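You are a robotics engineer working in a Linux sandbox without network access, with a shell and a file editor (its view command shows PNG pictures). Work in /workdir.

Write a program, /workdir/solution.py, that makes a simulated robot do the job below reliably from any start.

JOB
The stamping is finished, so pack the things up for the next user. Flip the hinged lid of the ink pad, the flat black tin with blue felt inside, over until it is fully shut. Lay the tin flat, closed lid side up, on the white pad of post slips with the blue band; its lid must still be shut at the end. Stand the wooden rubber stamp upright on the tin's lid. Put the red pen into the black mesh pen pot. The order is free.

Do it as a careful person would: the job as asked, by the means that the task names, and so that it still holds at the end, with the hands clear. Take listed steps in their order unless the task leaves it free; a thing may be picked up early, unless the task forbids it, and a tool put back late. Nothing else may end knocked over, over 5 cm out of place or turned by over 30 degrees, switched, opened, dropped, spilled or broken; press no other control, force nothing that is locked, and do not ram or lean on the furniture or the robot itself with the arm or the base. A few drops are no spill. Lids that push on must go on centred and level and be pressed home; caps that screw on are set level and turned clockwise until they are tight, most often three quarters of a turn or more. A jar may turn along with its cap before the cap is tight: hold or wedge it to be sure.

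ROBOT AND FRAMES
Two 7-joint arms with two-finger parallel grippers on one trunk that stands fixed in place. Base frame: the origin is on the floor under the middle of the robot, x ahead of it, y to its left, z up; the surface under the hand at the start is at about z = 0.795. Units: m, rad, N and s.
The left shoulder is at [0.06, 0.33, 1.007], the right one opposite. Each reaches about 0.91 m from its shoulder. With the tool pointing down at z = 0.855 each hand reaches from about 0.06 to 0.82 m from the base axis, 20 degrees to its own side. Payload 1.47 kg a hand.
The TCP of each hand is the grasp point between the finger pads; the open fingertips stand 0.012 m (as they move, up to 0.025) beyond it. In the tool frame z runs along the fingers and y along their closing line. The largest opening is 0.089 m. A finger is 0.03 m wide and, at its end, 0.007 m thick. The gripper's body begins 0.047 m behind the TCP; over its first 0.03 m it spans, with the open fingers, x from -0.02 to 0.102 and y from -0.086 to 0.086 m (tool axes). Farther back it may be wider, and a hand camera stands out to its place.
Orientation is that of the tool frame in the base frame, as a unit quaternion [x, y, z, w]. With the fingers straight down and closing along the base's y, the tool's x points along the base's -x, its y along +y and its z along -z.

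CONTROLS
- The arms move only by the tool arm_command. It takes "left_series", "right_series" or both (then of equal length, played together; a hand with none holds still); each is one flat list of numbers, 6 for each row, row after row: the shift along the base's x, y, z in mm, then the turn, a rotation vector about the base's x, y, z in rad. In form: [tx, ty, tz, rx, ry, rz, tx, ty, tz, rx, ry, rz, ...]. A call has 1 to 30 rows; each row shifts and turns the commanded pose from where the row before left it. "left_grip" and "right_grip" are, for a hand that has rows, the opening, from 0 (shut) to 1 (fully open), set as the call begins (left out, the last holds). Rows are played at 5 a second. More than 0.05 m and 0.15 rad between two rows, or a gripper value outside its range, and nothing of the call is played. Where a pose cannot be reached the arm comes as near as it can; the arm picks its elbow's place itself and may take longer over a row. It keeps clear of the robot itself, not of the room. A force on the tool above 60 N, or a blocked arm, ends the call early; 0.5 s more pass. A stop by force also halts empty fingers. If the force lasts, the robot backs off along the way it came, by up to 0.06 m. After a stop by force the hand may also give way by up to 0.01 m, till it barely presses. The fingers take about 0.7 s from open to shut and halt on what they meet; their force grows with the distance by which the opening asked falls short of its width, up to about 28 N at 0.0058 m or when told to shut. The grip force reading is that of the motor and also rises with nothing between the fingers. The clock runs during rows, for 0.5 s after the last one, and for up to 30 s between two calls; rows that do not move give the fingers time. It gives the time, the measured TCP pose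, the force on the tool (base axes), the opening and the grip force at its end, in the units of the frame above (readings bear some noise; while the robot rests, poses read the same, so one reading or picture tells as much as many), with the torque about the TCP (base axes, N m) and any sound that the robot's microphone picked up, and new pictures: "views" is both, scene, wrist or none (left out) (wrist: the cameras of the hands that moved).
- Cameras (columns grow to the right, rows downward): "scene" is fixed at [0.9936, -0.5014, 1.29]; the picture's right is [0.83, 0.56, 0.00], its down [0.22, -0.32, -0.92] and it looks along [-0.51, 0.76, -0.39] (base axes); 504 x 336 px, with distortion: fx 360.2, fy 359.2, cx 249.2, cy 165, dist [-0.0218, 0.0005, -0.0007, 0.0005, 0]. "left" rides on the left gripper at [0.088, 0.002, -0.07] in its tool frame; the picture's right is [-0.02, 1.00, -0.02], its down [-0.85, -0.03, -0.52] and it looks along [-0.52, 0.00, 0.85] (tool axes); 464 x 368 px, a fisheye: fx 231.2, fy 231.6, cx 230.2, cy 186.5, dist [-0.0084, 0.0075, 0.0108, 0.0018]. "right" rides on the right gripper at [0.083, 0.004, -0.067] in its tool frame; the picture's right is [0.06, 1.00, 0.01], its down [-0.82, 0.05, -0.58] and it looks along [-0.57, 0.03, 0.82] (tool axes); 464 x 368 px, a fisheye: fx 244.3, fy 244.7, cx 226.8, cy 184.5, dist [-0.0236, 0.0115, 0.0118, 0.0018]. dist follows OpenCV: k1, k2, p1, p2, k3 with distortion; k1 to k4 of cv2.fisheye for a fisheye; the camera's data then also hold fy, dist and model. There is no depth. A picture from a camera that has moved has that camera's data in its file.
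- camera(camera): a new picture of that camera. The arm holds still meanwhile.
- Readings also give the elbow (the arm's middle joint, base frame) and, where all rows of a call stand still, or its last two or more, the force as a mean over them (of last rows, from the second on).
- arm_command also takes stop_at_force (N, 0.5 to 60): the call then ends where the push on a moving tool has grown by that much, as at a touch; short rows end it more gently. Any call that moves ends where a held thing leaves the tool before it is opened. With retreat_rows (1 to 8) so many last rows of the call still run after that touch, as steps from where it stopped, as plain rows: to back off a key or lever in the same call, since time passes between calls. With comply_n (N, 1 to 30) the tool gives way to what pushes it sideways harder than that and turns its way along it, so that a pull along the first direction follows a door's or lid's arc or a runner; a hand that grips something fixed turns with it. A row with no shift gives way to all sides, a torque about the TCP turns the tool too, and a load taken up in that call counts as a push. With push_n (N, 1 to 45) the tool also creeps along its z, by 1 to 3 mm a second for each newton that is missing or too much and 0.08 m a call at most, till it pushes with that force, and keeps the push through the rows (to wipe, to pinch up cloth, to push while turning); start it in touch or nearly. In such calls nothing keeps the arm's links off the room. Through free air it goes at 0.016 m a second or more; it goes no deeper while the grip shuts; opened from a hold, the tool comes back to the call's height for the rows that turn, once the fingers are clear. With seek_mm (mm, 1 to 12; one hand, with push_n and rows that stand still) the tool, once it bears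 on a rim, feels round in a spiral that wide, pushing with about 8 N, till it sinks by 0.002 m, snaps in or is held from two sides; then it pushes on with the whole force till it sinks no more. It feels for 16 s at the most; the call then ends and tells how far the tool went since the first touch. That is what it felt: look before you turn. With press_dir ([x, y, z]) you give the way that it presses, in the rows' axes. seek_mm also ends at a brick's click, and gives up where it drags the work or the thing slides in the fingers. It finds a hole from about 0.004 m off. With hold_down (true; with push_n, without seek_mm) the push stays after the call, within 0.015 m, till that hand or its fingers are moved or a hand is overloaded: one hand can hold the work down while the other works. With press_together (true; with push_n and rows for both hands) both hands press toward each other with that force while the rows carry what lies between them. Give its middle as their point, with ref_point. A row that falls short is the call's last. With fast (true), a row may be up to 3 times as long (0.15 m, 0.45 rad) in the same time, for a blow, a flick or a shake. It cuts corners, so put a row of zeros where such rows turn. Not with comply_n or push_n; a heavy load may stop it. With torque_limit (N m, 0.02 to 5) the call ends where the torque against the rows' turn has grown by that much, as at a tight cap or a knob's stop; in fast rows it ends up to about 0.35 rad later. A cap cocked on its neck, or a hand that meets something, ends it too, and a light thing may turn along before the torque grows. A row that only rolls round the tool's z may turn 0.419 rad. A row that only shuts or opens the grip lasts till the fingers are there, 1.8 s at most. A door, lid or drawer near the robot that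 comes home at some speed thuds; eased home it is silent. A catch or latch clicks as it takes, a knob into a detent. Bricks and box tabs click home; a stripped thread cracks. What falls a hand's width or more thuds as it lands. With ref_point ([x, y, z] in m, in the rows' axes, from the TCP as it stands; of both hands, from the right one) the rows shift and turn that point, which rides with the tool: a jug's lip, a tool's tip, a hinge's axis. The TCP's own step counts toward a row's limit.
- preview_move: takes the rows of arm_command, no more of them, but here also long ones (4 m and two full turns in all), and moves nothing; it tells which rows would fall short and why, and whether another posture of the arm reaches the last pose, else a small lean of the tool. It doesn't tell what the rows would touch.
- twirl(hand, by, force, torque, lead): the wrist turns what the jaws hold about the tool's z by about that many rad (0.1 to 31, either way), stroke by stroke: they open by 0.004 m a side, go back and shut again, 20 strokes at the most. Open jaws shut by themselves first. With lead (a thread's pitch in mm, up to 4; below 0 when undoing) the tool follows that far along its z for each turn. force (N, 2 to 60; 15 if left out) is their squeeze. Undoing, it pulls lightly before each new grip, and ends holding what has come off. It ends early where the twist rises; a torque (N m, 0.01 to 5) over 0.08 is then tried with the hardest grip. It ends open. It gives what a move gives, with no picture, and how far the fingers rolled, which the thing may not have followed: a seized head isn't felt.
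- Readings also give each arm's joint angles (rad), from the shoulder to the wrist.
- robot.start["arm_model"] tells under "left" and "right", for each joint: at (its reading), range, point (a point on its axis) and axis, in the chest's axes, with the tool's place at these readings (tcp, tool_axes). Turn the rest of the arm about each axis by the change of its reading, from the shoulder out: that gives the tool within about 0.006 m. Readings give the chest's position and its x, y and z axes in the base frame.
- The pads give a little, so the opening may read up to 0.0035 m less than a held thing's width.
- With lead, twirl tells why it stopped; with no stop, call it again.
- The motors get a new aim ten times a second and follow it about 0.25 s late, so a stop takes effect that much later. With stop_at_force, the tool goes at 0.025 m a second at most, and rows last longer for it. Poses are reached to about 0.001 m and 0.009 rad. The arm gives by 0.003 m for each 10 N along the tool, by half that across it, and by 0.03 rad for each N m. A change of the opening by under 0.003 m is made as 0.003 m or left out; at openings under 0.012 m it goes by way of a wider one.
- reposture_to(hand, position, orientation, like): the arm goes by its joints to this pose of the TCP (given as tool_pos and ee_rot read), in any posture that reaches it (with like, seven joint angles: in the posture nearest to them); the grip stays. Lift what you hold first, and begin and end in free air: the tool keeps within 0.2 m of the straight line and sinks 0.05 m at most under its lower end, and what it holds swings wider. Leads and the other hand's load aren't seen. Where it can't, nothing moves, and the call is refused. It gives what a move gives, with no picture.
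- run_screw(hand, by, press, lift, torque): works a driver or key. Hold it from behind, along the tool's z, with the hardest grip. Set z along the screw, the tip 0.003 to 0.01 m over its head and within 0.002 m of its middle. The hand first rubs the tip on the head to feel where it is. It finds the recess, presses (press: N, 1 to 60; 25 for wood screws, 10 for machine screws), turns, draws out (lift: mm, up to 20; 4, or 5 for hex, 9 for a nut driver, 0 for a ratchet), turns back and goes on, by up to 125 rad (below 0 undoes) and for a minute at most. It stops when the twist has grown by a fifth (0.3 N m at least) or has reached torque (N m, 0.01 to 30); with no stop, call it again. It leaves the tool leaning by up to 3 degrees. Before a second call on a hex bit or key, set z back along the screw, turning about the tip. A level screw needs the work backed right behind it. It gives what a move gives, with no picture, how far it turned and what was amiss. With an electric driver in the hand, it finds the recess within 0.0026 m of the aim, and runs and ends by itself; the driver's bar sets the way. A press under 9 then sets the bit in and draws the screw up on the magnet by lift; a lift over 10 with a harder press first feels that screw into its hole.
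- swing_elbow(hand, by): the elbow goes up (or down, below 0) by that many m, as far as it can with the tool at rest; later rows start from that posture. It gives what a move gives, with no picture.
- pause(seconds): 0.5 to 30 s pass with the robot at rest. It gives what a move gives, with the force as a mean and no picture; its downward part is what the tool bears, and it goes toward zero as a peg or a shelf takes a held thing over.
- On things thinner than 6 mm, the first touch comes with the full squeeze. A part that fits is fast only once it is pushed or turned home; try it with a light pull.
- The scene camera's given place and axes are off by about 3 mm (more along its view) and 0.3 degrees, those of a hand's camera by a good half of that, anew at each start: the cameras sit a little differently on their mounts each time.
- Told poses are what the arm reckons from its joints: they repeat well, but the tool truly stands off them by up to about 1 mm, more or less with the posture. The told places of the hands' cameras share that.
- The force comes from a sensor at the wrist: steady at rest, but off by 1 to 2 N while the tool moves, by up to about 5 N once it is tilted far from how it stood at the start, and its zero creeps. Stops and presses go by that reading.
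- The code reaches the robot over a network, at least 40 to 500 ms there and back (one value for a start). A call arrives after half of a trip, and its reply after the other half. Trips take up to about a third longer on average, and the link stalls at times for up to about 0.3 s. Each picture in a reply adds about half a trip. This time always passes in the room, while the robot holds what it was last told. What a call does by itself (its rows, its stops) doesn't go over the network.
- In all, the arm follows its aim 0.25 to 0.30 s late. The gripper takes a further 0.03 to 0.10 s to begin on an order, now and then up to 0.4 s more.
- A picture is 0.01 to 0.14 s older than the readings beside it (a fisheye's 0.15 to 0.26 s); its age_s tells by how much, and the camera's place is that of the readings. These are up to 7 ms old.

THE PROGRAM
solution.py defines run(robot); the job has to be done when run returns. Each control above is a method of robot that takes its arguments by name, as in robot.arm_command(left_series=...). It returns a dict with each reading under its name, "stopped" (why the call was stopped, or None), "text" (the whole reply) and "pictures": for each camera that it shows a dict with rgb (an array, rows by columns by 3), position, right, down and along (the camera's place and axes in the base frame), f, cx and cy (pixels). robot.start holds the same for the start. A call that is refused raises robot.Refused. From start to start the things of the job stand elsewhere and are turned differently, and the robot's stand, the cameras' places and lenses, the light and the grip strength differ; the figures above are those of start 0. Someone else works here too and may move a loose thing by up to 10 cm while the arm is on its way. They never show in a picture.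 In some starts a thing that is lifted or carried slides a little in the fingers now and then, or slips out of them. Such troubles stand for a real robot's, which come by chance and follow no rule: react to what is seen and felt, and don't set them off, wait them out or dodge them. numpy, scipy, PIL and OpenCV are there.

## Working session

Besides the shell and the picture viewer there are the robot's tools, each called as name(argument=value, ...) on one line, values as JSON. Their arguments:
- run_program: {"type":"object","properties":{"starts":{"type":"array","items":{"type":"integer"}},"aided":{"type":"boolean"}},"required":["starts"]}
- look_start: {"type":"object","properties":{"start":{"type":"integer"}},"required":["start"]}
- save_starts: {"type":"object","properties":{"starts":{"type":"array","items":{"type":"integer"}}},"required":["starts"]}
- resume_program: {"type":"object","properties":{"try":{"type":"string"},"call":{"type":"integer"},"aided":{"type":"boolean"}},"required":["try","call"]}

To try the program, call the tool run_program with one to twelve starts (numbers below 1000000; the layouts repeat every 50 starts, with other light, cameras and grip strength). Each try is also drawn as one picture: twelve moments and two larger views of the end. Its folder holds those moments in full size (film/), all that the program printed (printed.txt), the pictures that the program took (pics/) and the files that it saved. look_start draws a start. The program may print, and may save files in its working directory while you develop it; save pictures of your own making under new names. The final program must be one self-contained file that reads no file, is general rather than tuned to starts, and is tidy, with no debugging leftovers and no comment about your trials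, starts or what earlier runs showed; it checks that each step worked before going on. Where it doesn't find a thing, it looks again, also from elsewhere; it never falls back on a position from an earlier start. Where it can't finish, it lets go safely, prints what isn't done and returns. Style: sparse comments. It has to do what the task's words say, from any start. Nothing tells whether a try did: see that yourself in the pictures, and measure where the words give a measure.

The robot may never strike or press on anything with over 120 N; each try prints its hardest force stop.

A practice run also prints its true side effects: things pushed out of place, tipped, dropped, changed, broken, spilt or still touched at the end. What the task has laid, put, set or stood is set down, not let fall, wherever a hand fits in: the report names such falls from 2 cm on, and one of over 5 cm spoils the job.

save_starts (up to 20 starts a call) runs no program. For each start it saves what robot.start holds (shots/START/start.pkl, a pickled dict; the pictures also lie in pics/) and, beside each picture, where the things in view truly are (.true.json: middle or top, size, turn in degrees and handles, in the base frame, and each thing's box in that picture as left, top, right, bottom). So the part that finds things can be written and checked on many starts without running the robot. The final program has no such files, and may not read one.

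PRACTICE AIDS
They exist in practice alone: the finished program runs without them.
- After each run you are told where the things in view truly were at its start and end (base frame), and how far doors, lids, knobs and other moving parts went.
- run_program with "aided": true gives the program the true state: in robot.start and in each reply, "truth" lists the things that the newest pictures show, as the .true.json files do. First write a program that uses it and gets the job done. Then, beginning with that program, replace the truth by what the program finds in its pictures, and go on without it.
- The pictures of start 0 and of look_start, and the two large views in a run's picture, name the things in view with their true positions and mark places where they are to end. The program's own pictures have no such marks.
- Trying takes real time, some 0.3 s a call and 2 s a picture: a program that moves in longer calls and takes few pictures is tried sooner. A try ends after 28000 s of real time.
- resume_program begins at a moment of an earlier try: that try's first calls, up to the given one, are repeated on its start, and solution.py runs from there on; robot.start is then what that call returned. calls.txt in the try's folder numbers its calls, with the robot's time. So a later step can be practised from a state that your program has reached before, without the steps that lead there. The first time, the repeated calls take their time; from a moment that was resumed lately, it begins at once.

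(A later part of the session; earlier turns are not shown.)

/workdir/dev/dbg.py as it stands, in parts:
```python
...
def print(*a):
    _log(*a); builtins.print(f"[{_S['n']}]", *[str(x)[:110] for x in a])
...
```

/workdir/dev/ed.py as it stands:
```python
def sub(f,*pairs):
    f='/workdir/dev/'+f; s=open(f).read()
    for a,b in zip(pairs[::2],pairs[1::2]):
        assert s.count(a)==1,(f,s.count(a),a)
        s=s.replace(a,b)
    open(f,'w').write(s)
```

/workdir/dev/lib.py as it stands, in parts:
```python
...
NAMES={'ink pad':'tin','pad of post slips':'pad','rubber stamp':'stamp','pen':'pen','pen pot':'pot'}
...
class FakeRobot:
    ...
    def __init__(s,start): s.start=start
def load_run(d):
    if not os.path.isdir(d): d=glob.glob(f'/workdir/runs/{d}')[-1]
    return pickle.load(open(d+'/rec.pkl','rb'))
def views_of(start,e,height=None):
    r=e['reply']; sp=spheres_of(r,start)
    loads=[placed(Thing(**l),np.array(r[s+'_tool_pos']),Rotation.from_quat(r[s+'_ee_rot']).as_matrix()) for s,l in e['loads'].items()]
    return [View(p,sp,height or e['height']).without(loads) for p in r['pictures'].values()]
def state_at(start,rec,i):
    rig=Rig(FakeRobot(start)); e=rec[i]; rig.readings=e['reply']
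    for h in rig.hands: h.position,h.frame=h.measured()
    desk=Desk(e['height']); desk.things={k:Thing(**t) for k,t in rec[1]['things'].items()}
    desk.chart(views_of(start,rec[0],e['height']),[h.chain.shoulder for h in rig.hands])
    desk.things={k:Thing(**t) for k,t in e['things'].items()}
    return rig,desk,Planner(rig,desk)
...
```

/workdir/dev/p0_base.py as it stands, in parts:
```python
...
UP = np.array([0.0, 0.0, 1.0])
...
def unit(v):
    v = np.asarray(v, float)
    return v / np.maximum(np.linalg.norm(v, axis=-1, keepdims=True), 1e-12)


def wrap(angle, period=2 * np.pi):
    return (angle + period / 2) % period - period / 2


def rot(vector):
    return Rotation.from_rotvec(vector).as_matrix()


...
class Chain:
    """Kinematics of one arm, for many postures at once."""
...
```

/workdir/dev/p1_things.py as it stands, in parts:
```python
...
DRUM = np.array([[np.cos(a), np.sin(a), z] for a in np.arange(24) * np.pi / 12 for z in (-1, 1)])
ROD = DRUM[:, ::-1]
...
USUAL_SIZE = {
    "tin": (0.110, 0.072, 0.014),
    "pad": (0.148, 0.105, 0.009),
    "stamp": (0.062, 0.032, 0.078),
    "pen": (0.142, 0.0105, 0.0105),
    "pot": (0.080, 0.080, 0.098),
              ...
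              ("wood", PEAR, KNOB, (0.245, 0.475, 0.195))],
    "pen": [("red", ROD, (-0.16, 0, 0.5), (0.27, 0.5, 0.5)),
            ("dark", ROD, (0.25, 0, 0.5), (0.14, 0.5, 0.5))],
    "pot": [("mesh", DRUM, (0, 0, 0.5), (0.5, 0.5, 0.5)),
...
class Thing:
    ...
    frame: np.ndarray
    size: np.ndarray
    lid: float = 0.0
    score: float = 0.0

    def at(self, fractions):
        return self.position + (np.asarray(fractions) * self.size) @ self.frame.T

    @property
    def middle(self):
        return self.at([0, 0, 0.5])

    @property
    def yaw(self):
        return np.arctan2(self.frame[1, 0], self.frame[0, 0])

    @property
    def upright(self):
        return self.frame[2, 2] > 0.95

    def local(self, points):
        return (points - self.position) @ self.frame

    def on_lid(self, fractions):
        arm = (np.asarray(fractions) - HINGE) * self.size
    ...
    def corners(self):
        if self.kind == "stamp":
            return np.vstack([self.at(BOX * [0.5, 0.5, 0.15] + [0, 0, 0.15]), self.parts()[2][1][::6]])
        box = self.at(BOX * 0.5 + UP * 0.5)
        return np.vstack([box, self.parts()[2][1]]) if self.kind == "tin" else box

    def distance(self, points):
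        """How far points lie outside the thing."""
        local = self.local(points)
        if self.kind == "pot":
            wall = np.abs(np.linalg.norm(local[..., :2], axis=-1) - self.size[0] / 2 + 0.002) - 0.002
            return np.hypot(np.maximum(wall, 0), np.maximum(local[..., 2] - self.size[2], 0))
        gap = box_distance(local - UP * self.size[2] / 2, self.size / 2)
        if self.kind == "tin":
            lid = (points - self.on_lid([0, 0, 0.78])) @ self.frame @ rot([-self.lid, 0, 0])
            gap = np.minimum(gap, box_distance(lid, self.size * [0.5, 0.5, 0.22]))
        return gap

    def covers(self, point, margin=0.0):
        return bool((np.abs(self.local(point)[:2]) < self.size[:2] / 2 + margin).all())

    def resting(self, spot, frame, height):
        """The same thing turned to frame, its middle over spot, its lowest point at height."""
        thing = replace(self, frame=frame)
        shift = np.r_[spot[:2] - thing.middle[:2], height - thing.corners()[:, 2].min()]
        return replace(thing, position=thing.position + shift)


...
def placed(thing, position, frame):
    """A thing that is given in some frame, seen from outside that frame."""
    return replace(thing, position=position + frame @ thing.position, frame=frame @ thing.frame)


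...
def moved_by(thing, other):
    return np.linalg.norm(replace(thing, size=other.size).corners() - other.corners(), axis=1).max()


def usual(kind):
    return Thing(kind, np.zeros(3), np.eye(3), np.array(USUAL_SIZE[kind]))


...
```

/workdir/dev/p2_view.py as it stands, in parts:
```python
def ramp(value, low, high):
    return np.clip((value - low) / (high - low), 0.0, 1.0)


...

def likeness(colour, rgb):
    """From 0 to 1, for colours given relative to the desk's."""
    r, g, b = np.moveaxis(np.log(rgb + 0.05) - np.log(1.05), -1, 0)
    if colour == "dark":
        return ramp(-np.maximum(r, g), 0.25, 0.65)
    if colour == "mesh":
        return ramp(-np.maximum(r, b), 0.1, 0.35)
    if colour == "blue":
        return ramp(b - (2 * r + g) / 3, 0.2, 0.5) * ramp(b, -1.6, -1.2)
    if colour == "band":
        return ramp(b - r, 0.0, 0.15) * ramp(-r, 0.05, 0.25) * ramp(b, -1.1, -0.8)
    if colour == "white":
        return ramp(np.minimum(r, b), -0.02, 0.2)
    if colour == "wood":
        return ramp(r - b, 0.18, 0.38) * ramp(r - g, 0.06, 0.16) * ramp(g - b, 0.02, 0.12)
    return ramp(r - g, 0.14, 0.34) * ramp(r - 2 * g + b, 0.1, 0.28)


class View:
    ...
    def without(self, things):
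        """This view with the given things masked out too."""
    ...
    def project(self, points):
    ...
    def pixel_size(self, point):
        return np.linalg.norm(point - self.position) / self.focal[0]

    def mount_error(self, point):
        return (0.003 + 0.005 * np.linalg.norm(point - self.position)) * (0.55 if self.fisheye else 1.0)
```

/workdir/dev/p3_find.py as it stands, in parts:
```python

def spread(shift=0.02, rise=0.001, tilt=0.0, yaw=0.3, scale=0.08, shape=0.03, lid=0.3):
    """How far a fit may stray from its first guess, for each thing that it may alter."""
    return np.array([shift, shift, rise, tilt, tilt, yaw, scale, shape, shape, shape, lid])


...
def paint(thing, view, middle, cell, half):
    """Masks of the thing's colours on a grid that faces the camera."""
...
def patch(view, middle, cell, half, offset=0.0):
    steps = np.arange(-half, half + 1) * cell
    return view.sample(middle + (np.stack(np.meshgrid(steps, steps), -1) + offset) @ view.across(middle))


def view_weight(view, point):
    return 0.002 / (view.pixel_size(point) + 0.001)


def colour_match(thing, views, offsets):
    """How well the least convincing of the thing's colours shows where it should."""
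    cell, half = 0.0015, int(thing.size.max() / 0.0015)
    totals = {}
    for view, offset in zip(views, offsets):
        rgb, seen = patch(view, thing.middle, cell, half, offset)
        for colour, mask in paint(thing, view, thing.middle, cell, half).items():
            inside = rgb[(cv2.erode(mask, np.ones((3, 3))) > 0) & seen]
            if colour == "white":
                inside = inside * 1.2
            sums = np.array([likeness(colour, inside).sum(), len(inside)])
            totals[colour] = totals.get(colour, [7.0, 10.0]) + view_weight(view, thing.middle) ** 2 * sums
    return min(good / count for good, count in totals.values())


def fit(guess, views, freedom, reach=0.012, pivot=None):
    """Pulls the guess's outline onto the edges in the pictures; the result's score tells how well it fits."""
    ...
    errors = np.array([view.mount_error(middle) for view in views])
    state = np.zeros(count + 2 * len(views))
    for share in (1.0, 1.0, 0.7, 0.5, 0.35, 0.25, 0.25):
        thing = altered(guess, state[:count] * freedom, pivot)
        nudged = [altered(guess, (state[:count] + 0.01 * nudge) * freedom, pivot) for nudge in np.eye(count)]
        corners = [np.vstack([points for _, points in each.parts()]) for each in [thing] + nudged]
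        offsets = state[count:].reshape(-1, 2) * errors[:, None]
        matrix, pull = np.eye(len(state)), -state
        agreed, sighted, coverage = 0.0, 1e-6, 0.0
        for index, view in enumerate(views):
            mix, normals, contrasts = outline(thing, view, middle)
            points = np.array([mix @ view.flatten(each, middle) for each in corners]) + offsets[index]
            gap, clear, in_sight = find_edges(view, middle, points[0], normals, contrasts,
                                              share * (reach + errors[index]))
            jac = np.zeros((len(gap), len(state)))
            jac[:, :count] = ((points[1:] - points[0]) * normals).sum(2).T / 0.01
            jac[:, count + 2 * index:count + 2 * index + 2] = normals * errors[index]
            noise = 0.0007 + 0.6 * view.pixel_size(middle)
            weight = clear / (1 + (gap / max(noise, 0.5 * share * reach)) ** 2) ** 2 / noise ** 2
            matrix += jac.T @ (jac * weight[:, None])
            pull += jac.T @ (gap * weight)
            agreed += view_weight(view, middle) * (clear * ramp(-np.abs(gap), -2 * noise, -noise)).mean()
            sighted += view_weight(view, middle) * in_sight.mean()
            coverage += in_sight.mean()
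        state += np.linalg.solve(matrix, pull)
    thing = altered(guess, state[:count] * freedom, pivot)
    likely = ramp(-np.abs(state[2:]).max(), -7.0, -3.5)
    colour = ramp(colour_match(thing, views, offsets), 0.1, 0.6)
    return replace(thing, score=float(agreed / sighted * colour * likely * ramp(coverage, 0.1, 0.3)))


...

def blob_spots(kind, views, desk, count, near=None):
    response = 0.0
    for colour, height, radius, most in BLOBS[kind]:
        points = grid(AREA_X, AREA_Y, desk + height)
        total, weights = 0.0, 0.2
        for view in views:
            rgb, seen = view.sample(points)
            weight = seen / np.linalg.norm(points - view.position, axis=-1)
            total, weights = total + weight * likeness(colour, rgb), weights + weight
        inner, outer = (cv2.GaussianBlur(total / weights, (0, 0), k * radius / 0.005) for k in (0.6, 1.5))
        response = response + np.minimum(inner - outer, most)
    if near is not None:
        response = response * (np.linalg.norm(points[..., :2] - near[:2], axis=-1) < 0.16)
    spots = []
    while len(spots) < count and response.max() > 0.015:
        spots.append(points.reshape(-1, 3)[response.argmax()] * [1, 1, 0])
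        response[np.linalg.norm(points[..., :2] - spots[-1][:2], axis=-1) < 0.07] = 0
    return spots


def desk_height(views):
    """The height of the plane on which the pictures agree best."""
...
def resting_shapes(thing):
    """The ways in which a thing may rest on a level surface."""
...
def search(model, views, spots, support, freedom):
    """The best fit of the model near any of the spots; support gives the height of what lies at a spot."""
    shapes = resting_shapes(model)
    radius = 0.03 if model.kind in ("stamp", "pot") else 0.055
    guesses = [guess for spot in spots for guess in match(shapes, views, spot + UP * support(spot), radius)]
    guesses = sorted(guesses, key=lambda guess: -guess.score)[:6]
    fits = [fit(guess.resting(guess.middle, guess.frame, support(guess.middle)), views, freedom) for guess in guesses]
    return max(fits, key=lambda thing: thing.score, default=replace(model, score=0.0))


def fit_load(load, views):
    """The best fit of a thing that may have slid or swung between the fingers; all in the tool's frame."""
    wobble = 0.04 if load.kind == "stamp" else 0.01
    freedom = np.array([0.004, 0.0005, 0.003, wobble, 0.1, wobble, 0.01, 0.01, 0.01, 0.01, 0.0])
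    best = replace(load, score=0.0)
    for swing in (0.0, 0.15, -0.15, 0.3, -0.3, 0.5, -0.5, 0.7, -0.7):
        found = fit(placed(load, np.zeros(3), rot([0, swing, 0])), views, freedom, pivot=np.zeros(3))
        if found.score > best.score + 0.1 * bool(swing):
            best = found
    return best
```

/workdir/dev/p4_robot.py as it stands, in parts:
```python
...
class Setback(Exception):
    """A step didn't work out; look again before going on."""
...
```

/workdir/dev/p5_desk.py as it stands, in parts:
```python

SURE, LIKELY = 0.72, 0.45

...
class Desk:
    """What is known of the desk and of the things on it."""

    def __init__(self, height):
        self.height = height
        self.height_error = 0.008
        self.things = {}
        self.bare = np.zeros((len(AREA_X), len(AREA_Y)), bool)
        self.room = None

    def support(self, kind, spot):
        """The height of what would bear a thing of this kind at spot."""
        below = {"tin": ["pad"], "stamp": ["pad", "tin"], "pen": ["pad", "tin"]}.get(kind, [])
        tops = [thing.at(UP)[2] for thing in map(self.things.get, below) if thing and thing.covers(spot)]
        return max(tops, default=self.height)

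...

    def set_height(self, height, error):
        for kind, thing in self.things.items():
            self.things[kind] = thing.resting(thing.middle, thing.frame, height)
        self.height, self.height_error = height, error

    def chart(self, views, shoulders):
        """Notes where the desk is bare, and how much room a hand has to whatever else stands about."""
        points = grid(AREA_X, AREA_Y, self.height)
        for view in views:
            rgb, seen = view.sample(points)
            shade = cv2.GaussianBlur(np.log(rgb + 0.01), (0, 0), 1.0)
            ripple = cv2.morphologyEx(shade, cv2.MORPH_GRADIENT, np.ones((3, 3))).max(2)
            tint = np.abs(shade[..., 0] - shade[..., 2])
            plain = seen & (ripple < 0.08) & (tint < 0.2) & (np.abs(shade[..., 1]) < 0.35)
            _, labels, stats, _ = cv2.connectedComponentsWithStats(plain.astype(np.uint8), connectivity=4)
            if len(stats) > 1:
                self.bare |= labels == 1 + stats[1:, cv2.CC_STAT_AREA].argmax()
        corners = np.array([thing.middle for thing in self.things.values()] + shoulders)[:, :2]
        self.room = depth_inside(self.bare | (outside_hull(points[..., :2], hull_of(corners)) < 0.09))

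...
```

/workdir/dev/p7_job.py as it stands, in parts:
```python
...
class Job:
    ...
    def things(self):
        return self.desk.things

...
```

View /workdir/view/a.png

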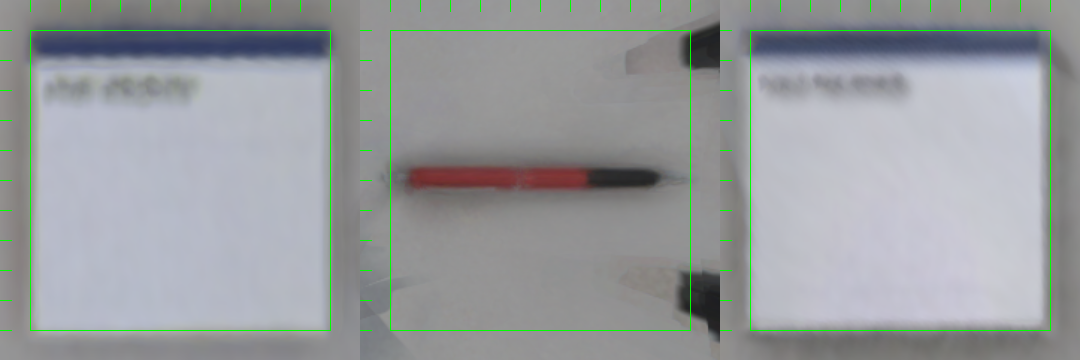

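```bash
cd /workdir/dev; python3 - <<'E'
from ed import sub
sub('p1_things.py','''("red", ROD, (-0.16, 0, 0.5), (0.27, 0.5, 0.5))''','''("red", ROD, (-0.14, 0, 0.5), (0.3, 0.5, 0.5))''',
 '''("dark", ROD, (0.25, 0, 0.5), (0.14, 0.5, 0.5))''','''("dark", ROD, (0.28, 0, 0.5), (0.12, 0.5, 0.5))''',
 '''"pen": (0.142, 0.0105, 0.0105)''','''"pen": (0.145, 0.0105, 0.0105)''',
 '''    def distance(self, points):''','''    def skin(self):
        """Points all over the thing's box."""
        steps = [np.linspace(-0.5, 0.5, 2 + int(length / 0.012)) for length in self.size]
        return self.at(np.array(list(product(*steps))) + UP * 0.5)

    def distance(self, points):''',
 '''    def local(self, points):''','''    @property
    def bottom(self):
        return self.corners()[:, 2].min()

    @property
    def top(self):
        return self.corners()[:, 2].max()

    def local(self, points):''',
 '''height - thing.corners()[:, 2].min()]''','''height - thing.bottom]''')
sub('p3_find.py','''        agreed, sighted, coverage = 0.0, 1e-6, 0.0
''','''        agreed, sighted = np.zeros((2, len(views)))
''','''            agreed += view_weight(view, middle) * (clear * ramp(-np.abs(gap), -2 * noise, -noise)).mean()
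            sighted += view_weight(view, middle) * in_sight.mean()
            coverage += in_sight.mean()
''','''            agreed[index] = view_weight(view, middle) * (clear * ramp(-np.abs(gap), -2 * noise, -noise)).mean()
            sighted[index] = view_weight(view, middle) * in_sight.mean()
''','''    likely = ramp(-np.abs(state[2:]).max(), -7.0, -3.5)
    colour = ramp(colour_match(thing, views, offsets), 0.1, 0.6)
    return replace(thing, score=float(agreed / sighted * colour * likely * ramp(coverage, 0.1, 0.3)))
''','''    colours = np.array([colour_tally(thing, view, offset) for view, offset in zip(views, offsets)])

    def score(chosen):
        good, total = (colours[chosen].sum(0) + [7.0, 10.0]).T
        return agreed[chosen].sum() / (sighted[chosen].sum() + 0.08) * ramp((good / total).min(), 0.1, 0.55)

    # Furniture may hide a thing from the scene camera, so the hands' cameras count on their own too.
    from_above = np.array([view.fisheye for view in views])
    best = max(score(slice(None)), 0.9 * score(from_above))
    return replace(thing, score=float(best * ramp(-np.abs(state[2:]).max(), -7.0, -3.5)))
''','''def colour_match(thing, views, offsets):
    """How well the least convincing of the thing's colours shows where it should."""
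    cell, half = 0.0015, int(thing.size.max() / 0.0015)
    totals = {}
    for view, offset in zip(views, offsets):
        rgb, seen = patch(view, thing.middle, cell, half, offset)
        for colour, mask in paint(thing, view, thing.middle, cell, half).items():
            inside = rgb[(cv2.erode(mask, np.ones((3, 3))) > 0) & seen]
            if colour == "white":
                inside = inside * 1.2
            sums = np.array([likeness(colour, inside).sum(), len(inside)])
            totals[colour] = totals.get(colour, [7.0, 10.0]) + view_weight(view, thing.middle) ** 2 * sums
    return min(good / count for good, count in totals.values())
''','''def colour_tally(thing, view, offset):
    """For each of the thing's colours: how much of it shows where it should, and how much could."""
    cell, half = 0.0015, int(thing.size.max() / 0.0015)
    rgb, seen = patch(view, thing.middle, cell, half, offset)
    tally = []
    for colour, mask in paint(thing, view, thing.middle, cell, half).items():
        inside = rgb[(cv2.erode(mask, np.ones((3, 3))) > 0) & seen] * ALLOWANCE.get(colour, 1.0)
        tally.append([likeness(colour, inside).sum(), len(inside)])
    return view_weight(view, thing.middle) ** 2 * np.array(tally)
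''','''scale=0.08, shape=0.03, lid=0.3)''','''scale=0.08, shape=0.02, lid=0.3)''',
'''def blob_spots(kind, views, desk, count, near=None):''','''def blob_spots(kind, views, desk, count, centres, reach):
    """The likeliest spots for a thing within reach of any of the centres."""''',
'''    if near is not None:
        response = response * (np.linalg.norm(points[..., :2] - near[:2], axis=-1) < 0.16)
''','''    response *= np.any([np.linalg.norm(points[..., :2] - centre[:2], axis=-1) < reach for centre in centres], 0)
''',
'''def fit_load(load, views):''','''def leaning_pen(pen, pot, views):
    """The pen's likeliest pose inside the pot; it scores where pictures from two sides show red along it."""
    rim = pot.at(DRUM[1::2] * [0.42, 0.42, 1.0])
    feet = pot.at(np.vstack([DRUM[1::4] * [0.4, 0.4, 0.03], DRUM[1::8] * [0.2, 0.2, 0.03], UP * 0.03]))
    feet, tops = np.repeat(feet, len(rim), 0), np.tile(rim, (len(feet), 1))
    axes = unit(tops - feet)
    points = feet[:, None] + axes[:, None] * np.linspace(0.06, 0.94, 24)[:, None] * pen.size[0]
    shares = [np.zeros(len(feet))] * 2
    for view in views:
        width = 1 + 2 * round(view.mount_error(pot.middle) / view.pixel_size(pot.middle))
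        red = cv2.dilate(likeness("red", view.image[..., :3]) * view.image[..., 3], np.ones((width, width)))
        shares.append(cv2.remap(red, view.project(points).astype(np.float32), None, cv2.INTER_LINEAR).mean(1))
    second, first = np.sort(shares, 0)[-2:]
    best = (first + 2 * second).argmax()
    score = 0.5 * ramp(first[best], 0.1, 0.3) + 0.5 * ramp(second[best], 0.1, 0.3)
    frame = rot(UP * np.arctan2(axes[best, 1], axes[best, 0])) @ rot([0, -np.arcsin(axes[best, 2]), 0])
    return replace(pen.resting(points[best].mean(0), frame, feet[best, 2]), score=float(score))


def fit_load(load, views):''',
'''    for swing in (0.0, 0.15, -0.15, 0.3, -0.3, 0.5, -0.5, 0.7, -0.7):
        found = fit(placed(load, np.zeros(3), rot([0, swing, 0])), views, freedom, pivot=np.zeros(3))
        if found.score > best.score + 0.1 * bool(swing):
            best = found
''','''    swings = [(0.0, swing) for swing in (0.0, 0.15, -0.15, 0.3, -0.3, 0.5, -0.5, 0.7, -0.7)]
    for slide, swing in swings + [(slide, 0.0) for slide in (0.015, -0.015, 0.03, -0.03, 0.045, -0.045)]:
        found = fit(placed(load, np.array([slide, 0, 0]), rot([0, swing, 0])), views, freedom, pivot=np.zeros(3))
        if found.score > best.score + 0.1 * bool(slide or swing):
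            best = found
''')
sub('p2_view.py','''

def likeness(''','''# Tints that make up for shade on the slips and for blur on their narrow band.
ALLOWANCE = {"white": 1.25, "band": np.array([0.95, 1.0, 1.05])}


def likeness(''')
s=open('p5_desk.py').read()
a=s.index('    def support('); b=s.index('    def set_height(')
s=s[:a]+'''    def bearers(self, kind):
        """The flat things on which a thing of this kind might lie."""
        kinds = {"tin": ["pad"], "stamp": ["pad", "tin"], "pen": ["pad", "tin"]}.get(kind, [])
        return [self.things[kind] for kind in kinds if kind in self.things]

    def support(self, kind, spot):
        return max((thing.at(UP)[2] for thing in self.bearers(kind) if thing.covers(spot)), default=self.height)

    def riders(self, base):
        return [thing for thing in self.things.values()
                if thing.middle[2] > base.at(UP)[2] and base.covers(thing.middle, 0.01)]

    def freedom(self, thing, shift, yaw):
        """How freely a thing is fitted: over the edge of another it may lie aslant, and a known size stays."""
        aslant = any(len({base.covers(point, 0.003) for point in thing.skin()}) > 1
                     and not base.covers(thing.middle, -0.015) for base in self.bearers(thing.kind))
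        sizes = {"scale": 0.015, "shape": 0.01} if thing.kind in self.sizes else {}
        return spread(shift, max(self.height_error, 0.004 * aslant), 0.08 * aslant, yaw, **sizes)

    def find(self, kind, views, anywhere=False):
        """Looks for a thing where it was, then round about or anywhere."""
        known = self.things.get(kind)
        best = replace(usual(kind), size=self.sizes.get(kind, usual(kind).size))
        model, spots, covered = best, [], False
        if known:
            covered = bool(self.riders(known))
            views = [view.without(self.riders(known)) for view in views]
            best = fit(known, views, self.freedom(known, 0.006, 0.1))
            if best.score < SURE:
                spots = [known.middle * [1, 1, 0]] + blob_spots(kind, views, self.height, 3, [known.middle], 0.16)
        if anywhere and not covered and best.score < PLAIN:
            spots += blob_spots(kind, views, self.height, 6, self.shoulders, 0.97)
        found = search(model, views, spots, lambda spot: self.support(kind, spot),
                       lambda thing: self.freedom(thing, 0.02, 0.3))
        if found.score > max(best.score + 0.05, LIKELY):
            best = found
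        elif covered and kind == "pad" and best.score < SURE:
            best = replace(known, score=SURE)
        if known and kind == "tin" and best.lid < 0.2 and abs(wrap(best.yaw - known.yaw)) > np.pi / 2:
            best = replace(best, frame=best.frame @ rot(UP * np.pi))
        return replace(best, size=self.sizes.get(kind, best.size))

    def follow(self, kind, views):
        """Brings a thing's place up to date; gives how far it had moved."""
        thing = self.find(kind, views)
        if thing.score < LIKELY:
            raise Setback(f"the {kind} can't be made out where it was")
        moved = moved_by(thing, self.things[kind])
        self.things[kind] = thing
        return moved

    def survey(self, views, scores):
        """Takes over the place of each thing that these pictures show better than its score so far."""
        for kind in 2 * ["stamp", "tin", "pad", "pot", "pen"]:
            if scores[kind] >= SURE:
                continue
            thing = self.find(kind, views, anywhere=True)
            if kind == "pen" and thing.score < SURE and "pot" in self.things:
                thing = max(thing, leaning_pen(thing, self.things["pot"], views), key=lambda pen: pen.score)
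            if thing.score >= max(LIKELY, scores[kind]):
                self.things[kind], scores[kind] = thing, thing.score
            if thing.score >= SURE and self.height_error < 0.002:
                self.sizes.setdefault(kind, thing.size)

'''+s[b:]
open('p5_desk.py','w').write(s)
sub('p5_desk.py','SURE, LIKELY = 0.72, 0.45','LIKELY, SURE, PLAIN = 0.45, 0.68, 0.85',
'''    def __init__(self, height):
        self.height = height
        self.height_error = 0.008
        self.things = {}
''','''    def __init__(self, height, shoulders):
        self.height, self.height_error = height, 0.008
        self.shoulders = shoulders
        self.things, self.sizes = {}, {}
''','def chart(self, views, shoulders):','def chart(self, views):','''] + shoulders)''','''] + self.shoulders)''')
sub('p3_find.py','''    """The best fit of the model near any of the spots; support gives the height of what lies at a spot."""
    shapes = resting_shapes(model)
''','''    """The best fit of the model near any of the spots; support gives the height there, freedom a guess's."""
    shapes = resting_shapes(model) if spots else []
''','''    guesses = sorted(guesses, key=lambda guess: -guess.score)[:6]
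    fits = [fit(guess.resting(guess.middle, guess.frame, support(guess.middle)), views, freedom) for guess in guesses]
''','''    guesses = sorted(guesses, key=lambda guess: -guess.score)[:9]
    guesses = [guess.resting(guess.middle, guess.frame, support(guess.middle)) for guess in guesses]
    fits = [fit(guess, views, freedom(guess)) for guess in guesses]
''')
sub('lib.py','''desk=Desk(e['height']);''','''desk=Desk(e['height'],[h.chain.shoulder for h in rig.hands]);''',''',[h.chain.shoulder for h in rig.hands])
    desk.things={k:Thing(**t) for k,t in e''',''')
    desk.height_error=0.001; desk.things={k:Thing(**t) for k,t in e''')
E
cd ..; cat > dev/t8.py <<'E'
# replays every survey picture set: t8.py runs...  (fresh search for the first, tracking for the later)
exec(open('/workdir/dev/lib.py').read())
from multiprocessing import Pool
cv2.setNumThreads(1)
def one(d):
    start,rec=load_run(d); out=[]
    for i,e in enumerate(rec):
        if 'overview' not in e['stack']: continue
        sh=[Chain(start,s).shoulder for s in('right','left')]
        desk=Desk(e['height'],sh); desk.things={k:Thing(**t) for k,t in e['things'].items()}
        V=views_of(start,e)
        if i==0: desk.height=desk_height(V)
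        else: desk.height_error=0.001
        sc=dict.fromkeys(USUAL_SIZE,0.0); t0=time.time(); desk.survey(V,sc); o=f"{d[5:]} {e['n']:3d}"; bad=False
        for k in sc:
            T=[t for t in e['reply']['truth'] if NAMES.get(t['name'])==k]
            er=min([np.linalg.norm(desk.things[k].middle-t['centre']) for t in T],default=np.nan)*1000 if sc[k] else -1
            o+=f" | {k} {sc[k]:.2f} {er:3.0f}"; bad|=sc[k]<0.75 or er>(15 if k=='pen' else 8)
        out.append((bad,o+f" {time.time()-t0:.0f}s"))
    return out
with Pool(2) as p:
    n=0
    for o in p.imap(one,sorted(sum([glob.glob('runs/'+a) for a in sys.argv[1:]],[]))):
        n+=len(o)
        for bad,l in o:
            if bad: print(l,flush=True)
    print(n,'surveys')
E
python3 dev/t8.py '008*' '007_start[02457]'
```

```text
007_start0   3 | tin 0.91   5 | pad 0.95   3 | stamp 0.83   7 | pen 0.88   3 | pot 0.90   9 5s
007_start0  76 | tin 0.95   2 | pad 0.89   2 | stamp 0.91   3 | pen 1.00  19 | pot 0.88   3 2s
007_start0  98 | tin 0.93   2 | pad 0.89   2 | stamp 0.81   2 | pen 1.00  29 | pot 0.88   3 2s
007_start4   3 | tin 0.94   7 | pad 0.95   6 | stamp 0.95   7 | pen 0.69   9 | pot 0.91   2 6s
007_start4  26 | tin 0.96   1 | pad 0.94   2 | stamp 0.95   2 | pen 0.71   4 | pot 0.90   2 1s
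007_start4  50 | tin 0.92   1 | pad 0.91   1 | stamp 0.95   2 | pen 0.73   4 | pot 0.90   2 1s
007_start7  76 | tin 0.83   4 | pad 0.82   3 | stamp 0.95   2 | pen 1.00  20 | pot 0.90   3 6s
007_start7  97 | tin 0.86   3 | pad 0.84   4 | stamp 0.84   1 | pen 1.00  18 | pot 0.89   3 3s
008_start10   3 | tin 0.95   6 | pad 0.95   4 | stamp 0.95   2 | pen 0.93   3 | pot 0.78   8 6s
008_start3  80 | tin 0.96   3 | pad 0.88   4 | stamp 0.89   4 | pen 1.00  26 | pot 0.89   4 2s
008_start3 104 | tin 0.94   3 | pad 0.90   3 | stamp 0.80   3 | pen 1.00  18 | pot 0.88   4 3s
008_start6  57 | tin 0.83   2 | pad 0.68   3 | stamp 0.92   2 | pen 0.92   3 | pot 0.91   3 5s
008_start6  62 | tin 0.62   3 | pad 0.68   3 | stamp 0.89   4 | pen 0.90   5 | pot 0.88   2 11s
008_start6  67 | tin 0.86   3 | pad 0.68   3 | stamp 0.86   2 | pen 0.91   4 | pot 0.91   2 1s
008_start6  71 | tin 0.83   3 | pad 0.68   3 | stamp 0.93   3 | pen 0.91   4 | pot 0.91   1 4s
008_start6  96 | tin 0.84   3 | pad 0.68   3 | stamp 0.92   2 | pen 1.00   4 | pot 0.88   2 6s
008_start6 100 | tin 0.63   3 | pad 0.68   3 | stamp 0.89   4 | pen 1.00  37 | pot 0.86   2 12s
008_start6 104 | tin 0.86   4 | pad 0.68   3 | stamp 0.85   2 | pen 1.00   2 | pot 0.89   2 3s
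008_start6 107 | tin 0.82   3 | pad 0.68   3 | stamp 0.92   4 | pen 1.00   4 | pot 0.90   1 7s
008_start9 135 | tin 0.93   4 | pad 0.86   3 | stamp 0.82   2 | pen 1.00  16 | pot 0.86   3 4s
87 surveys
```

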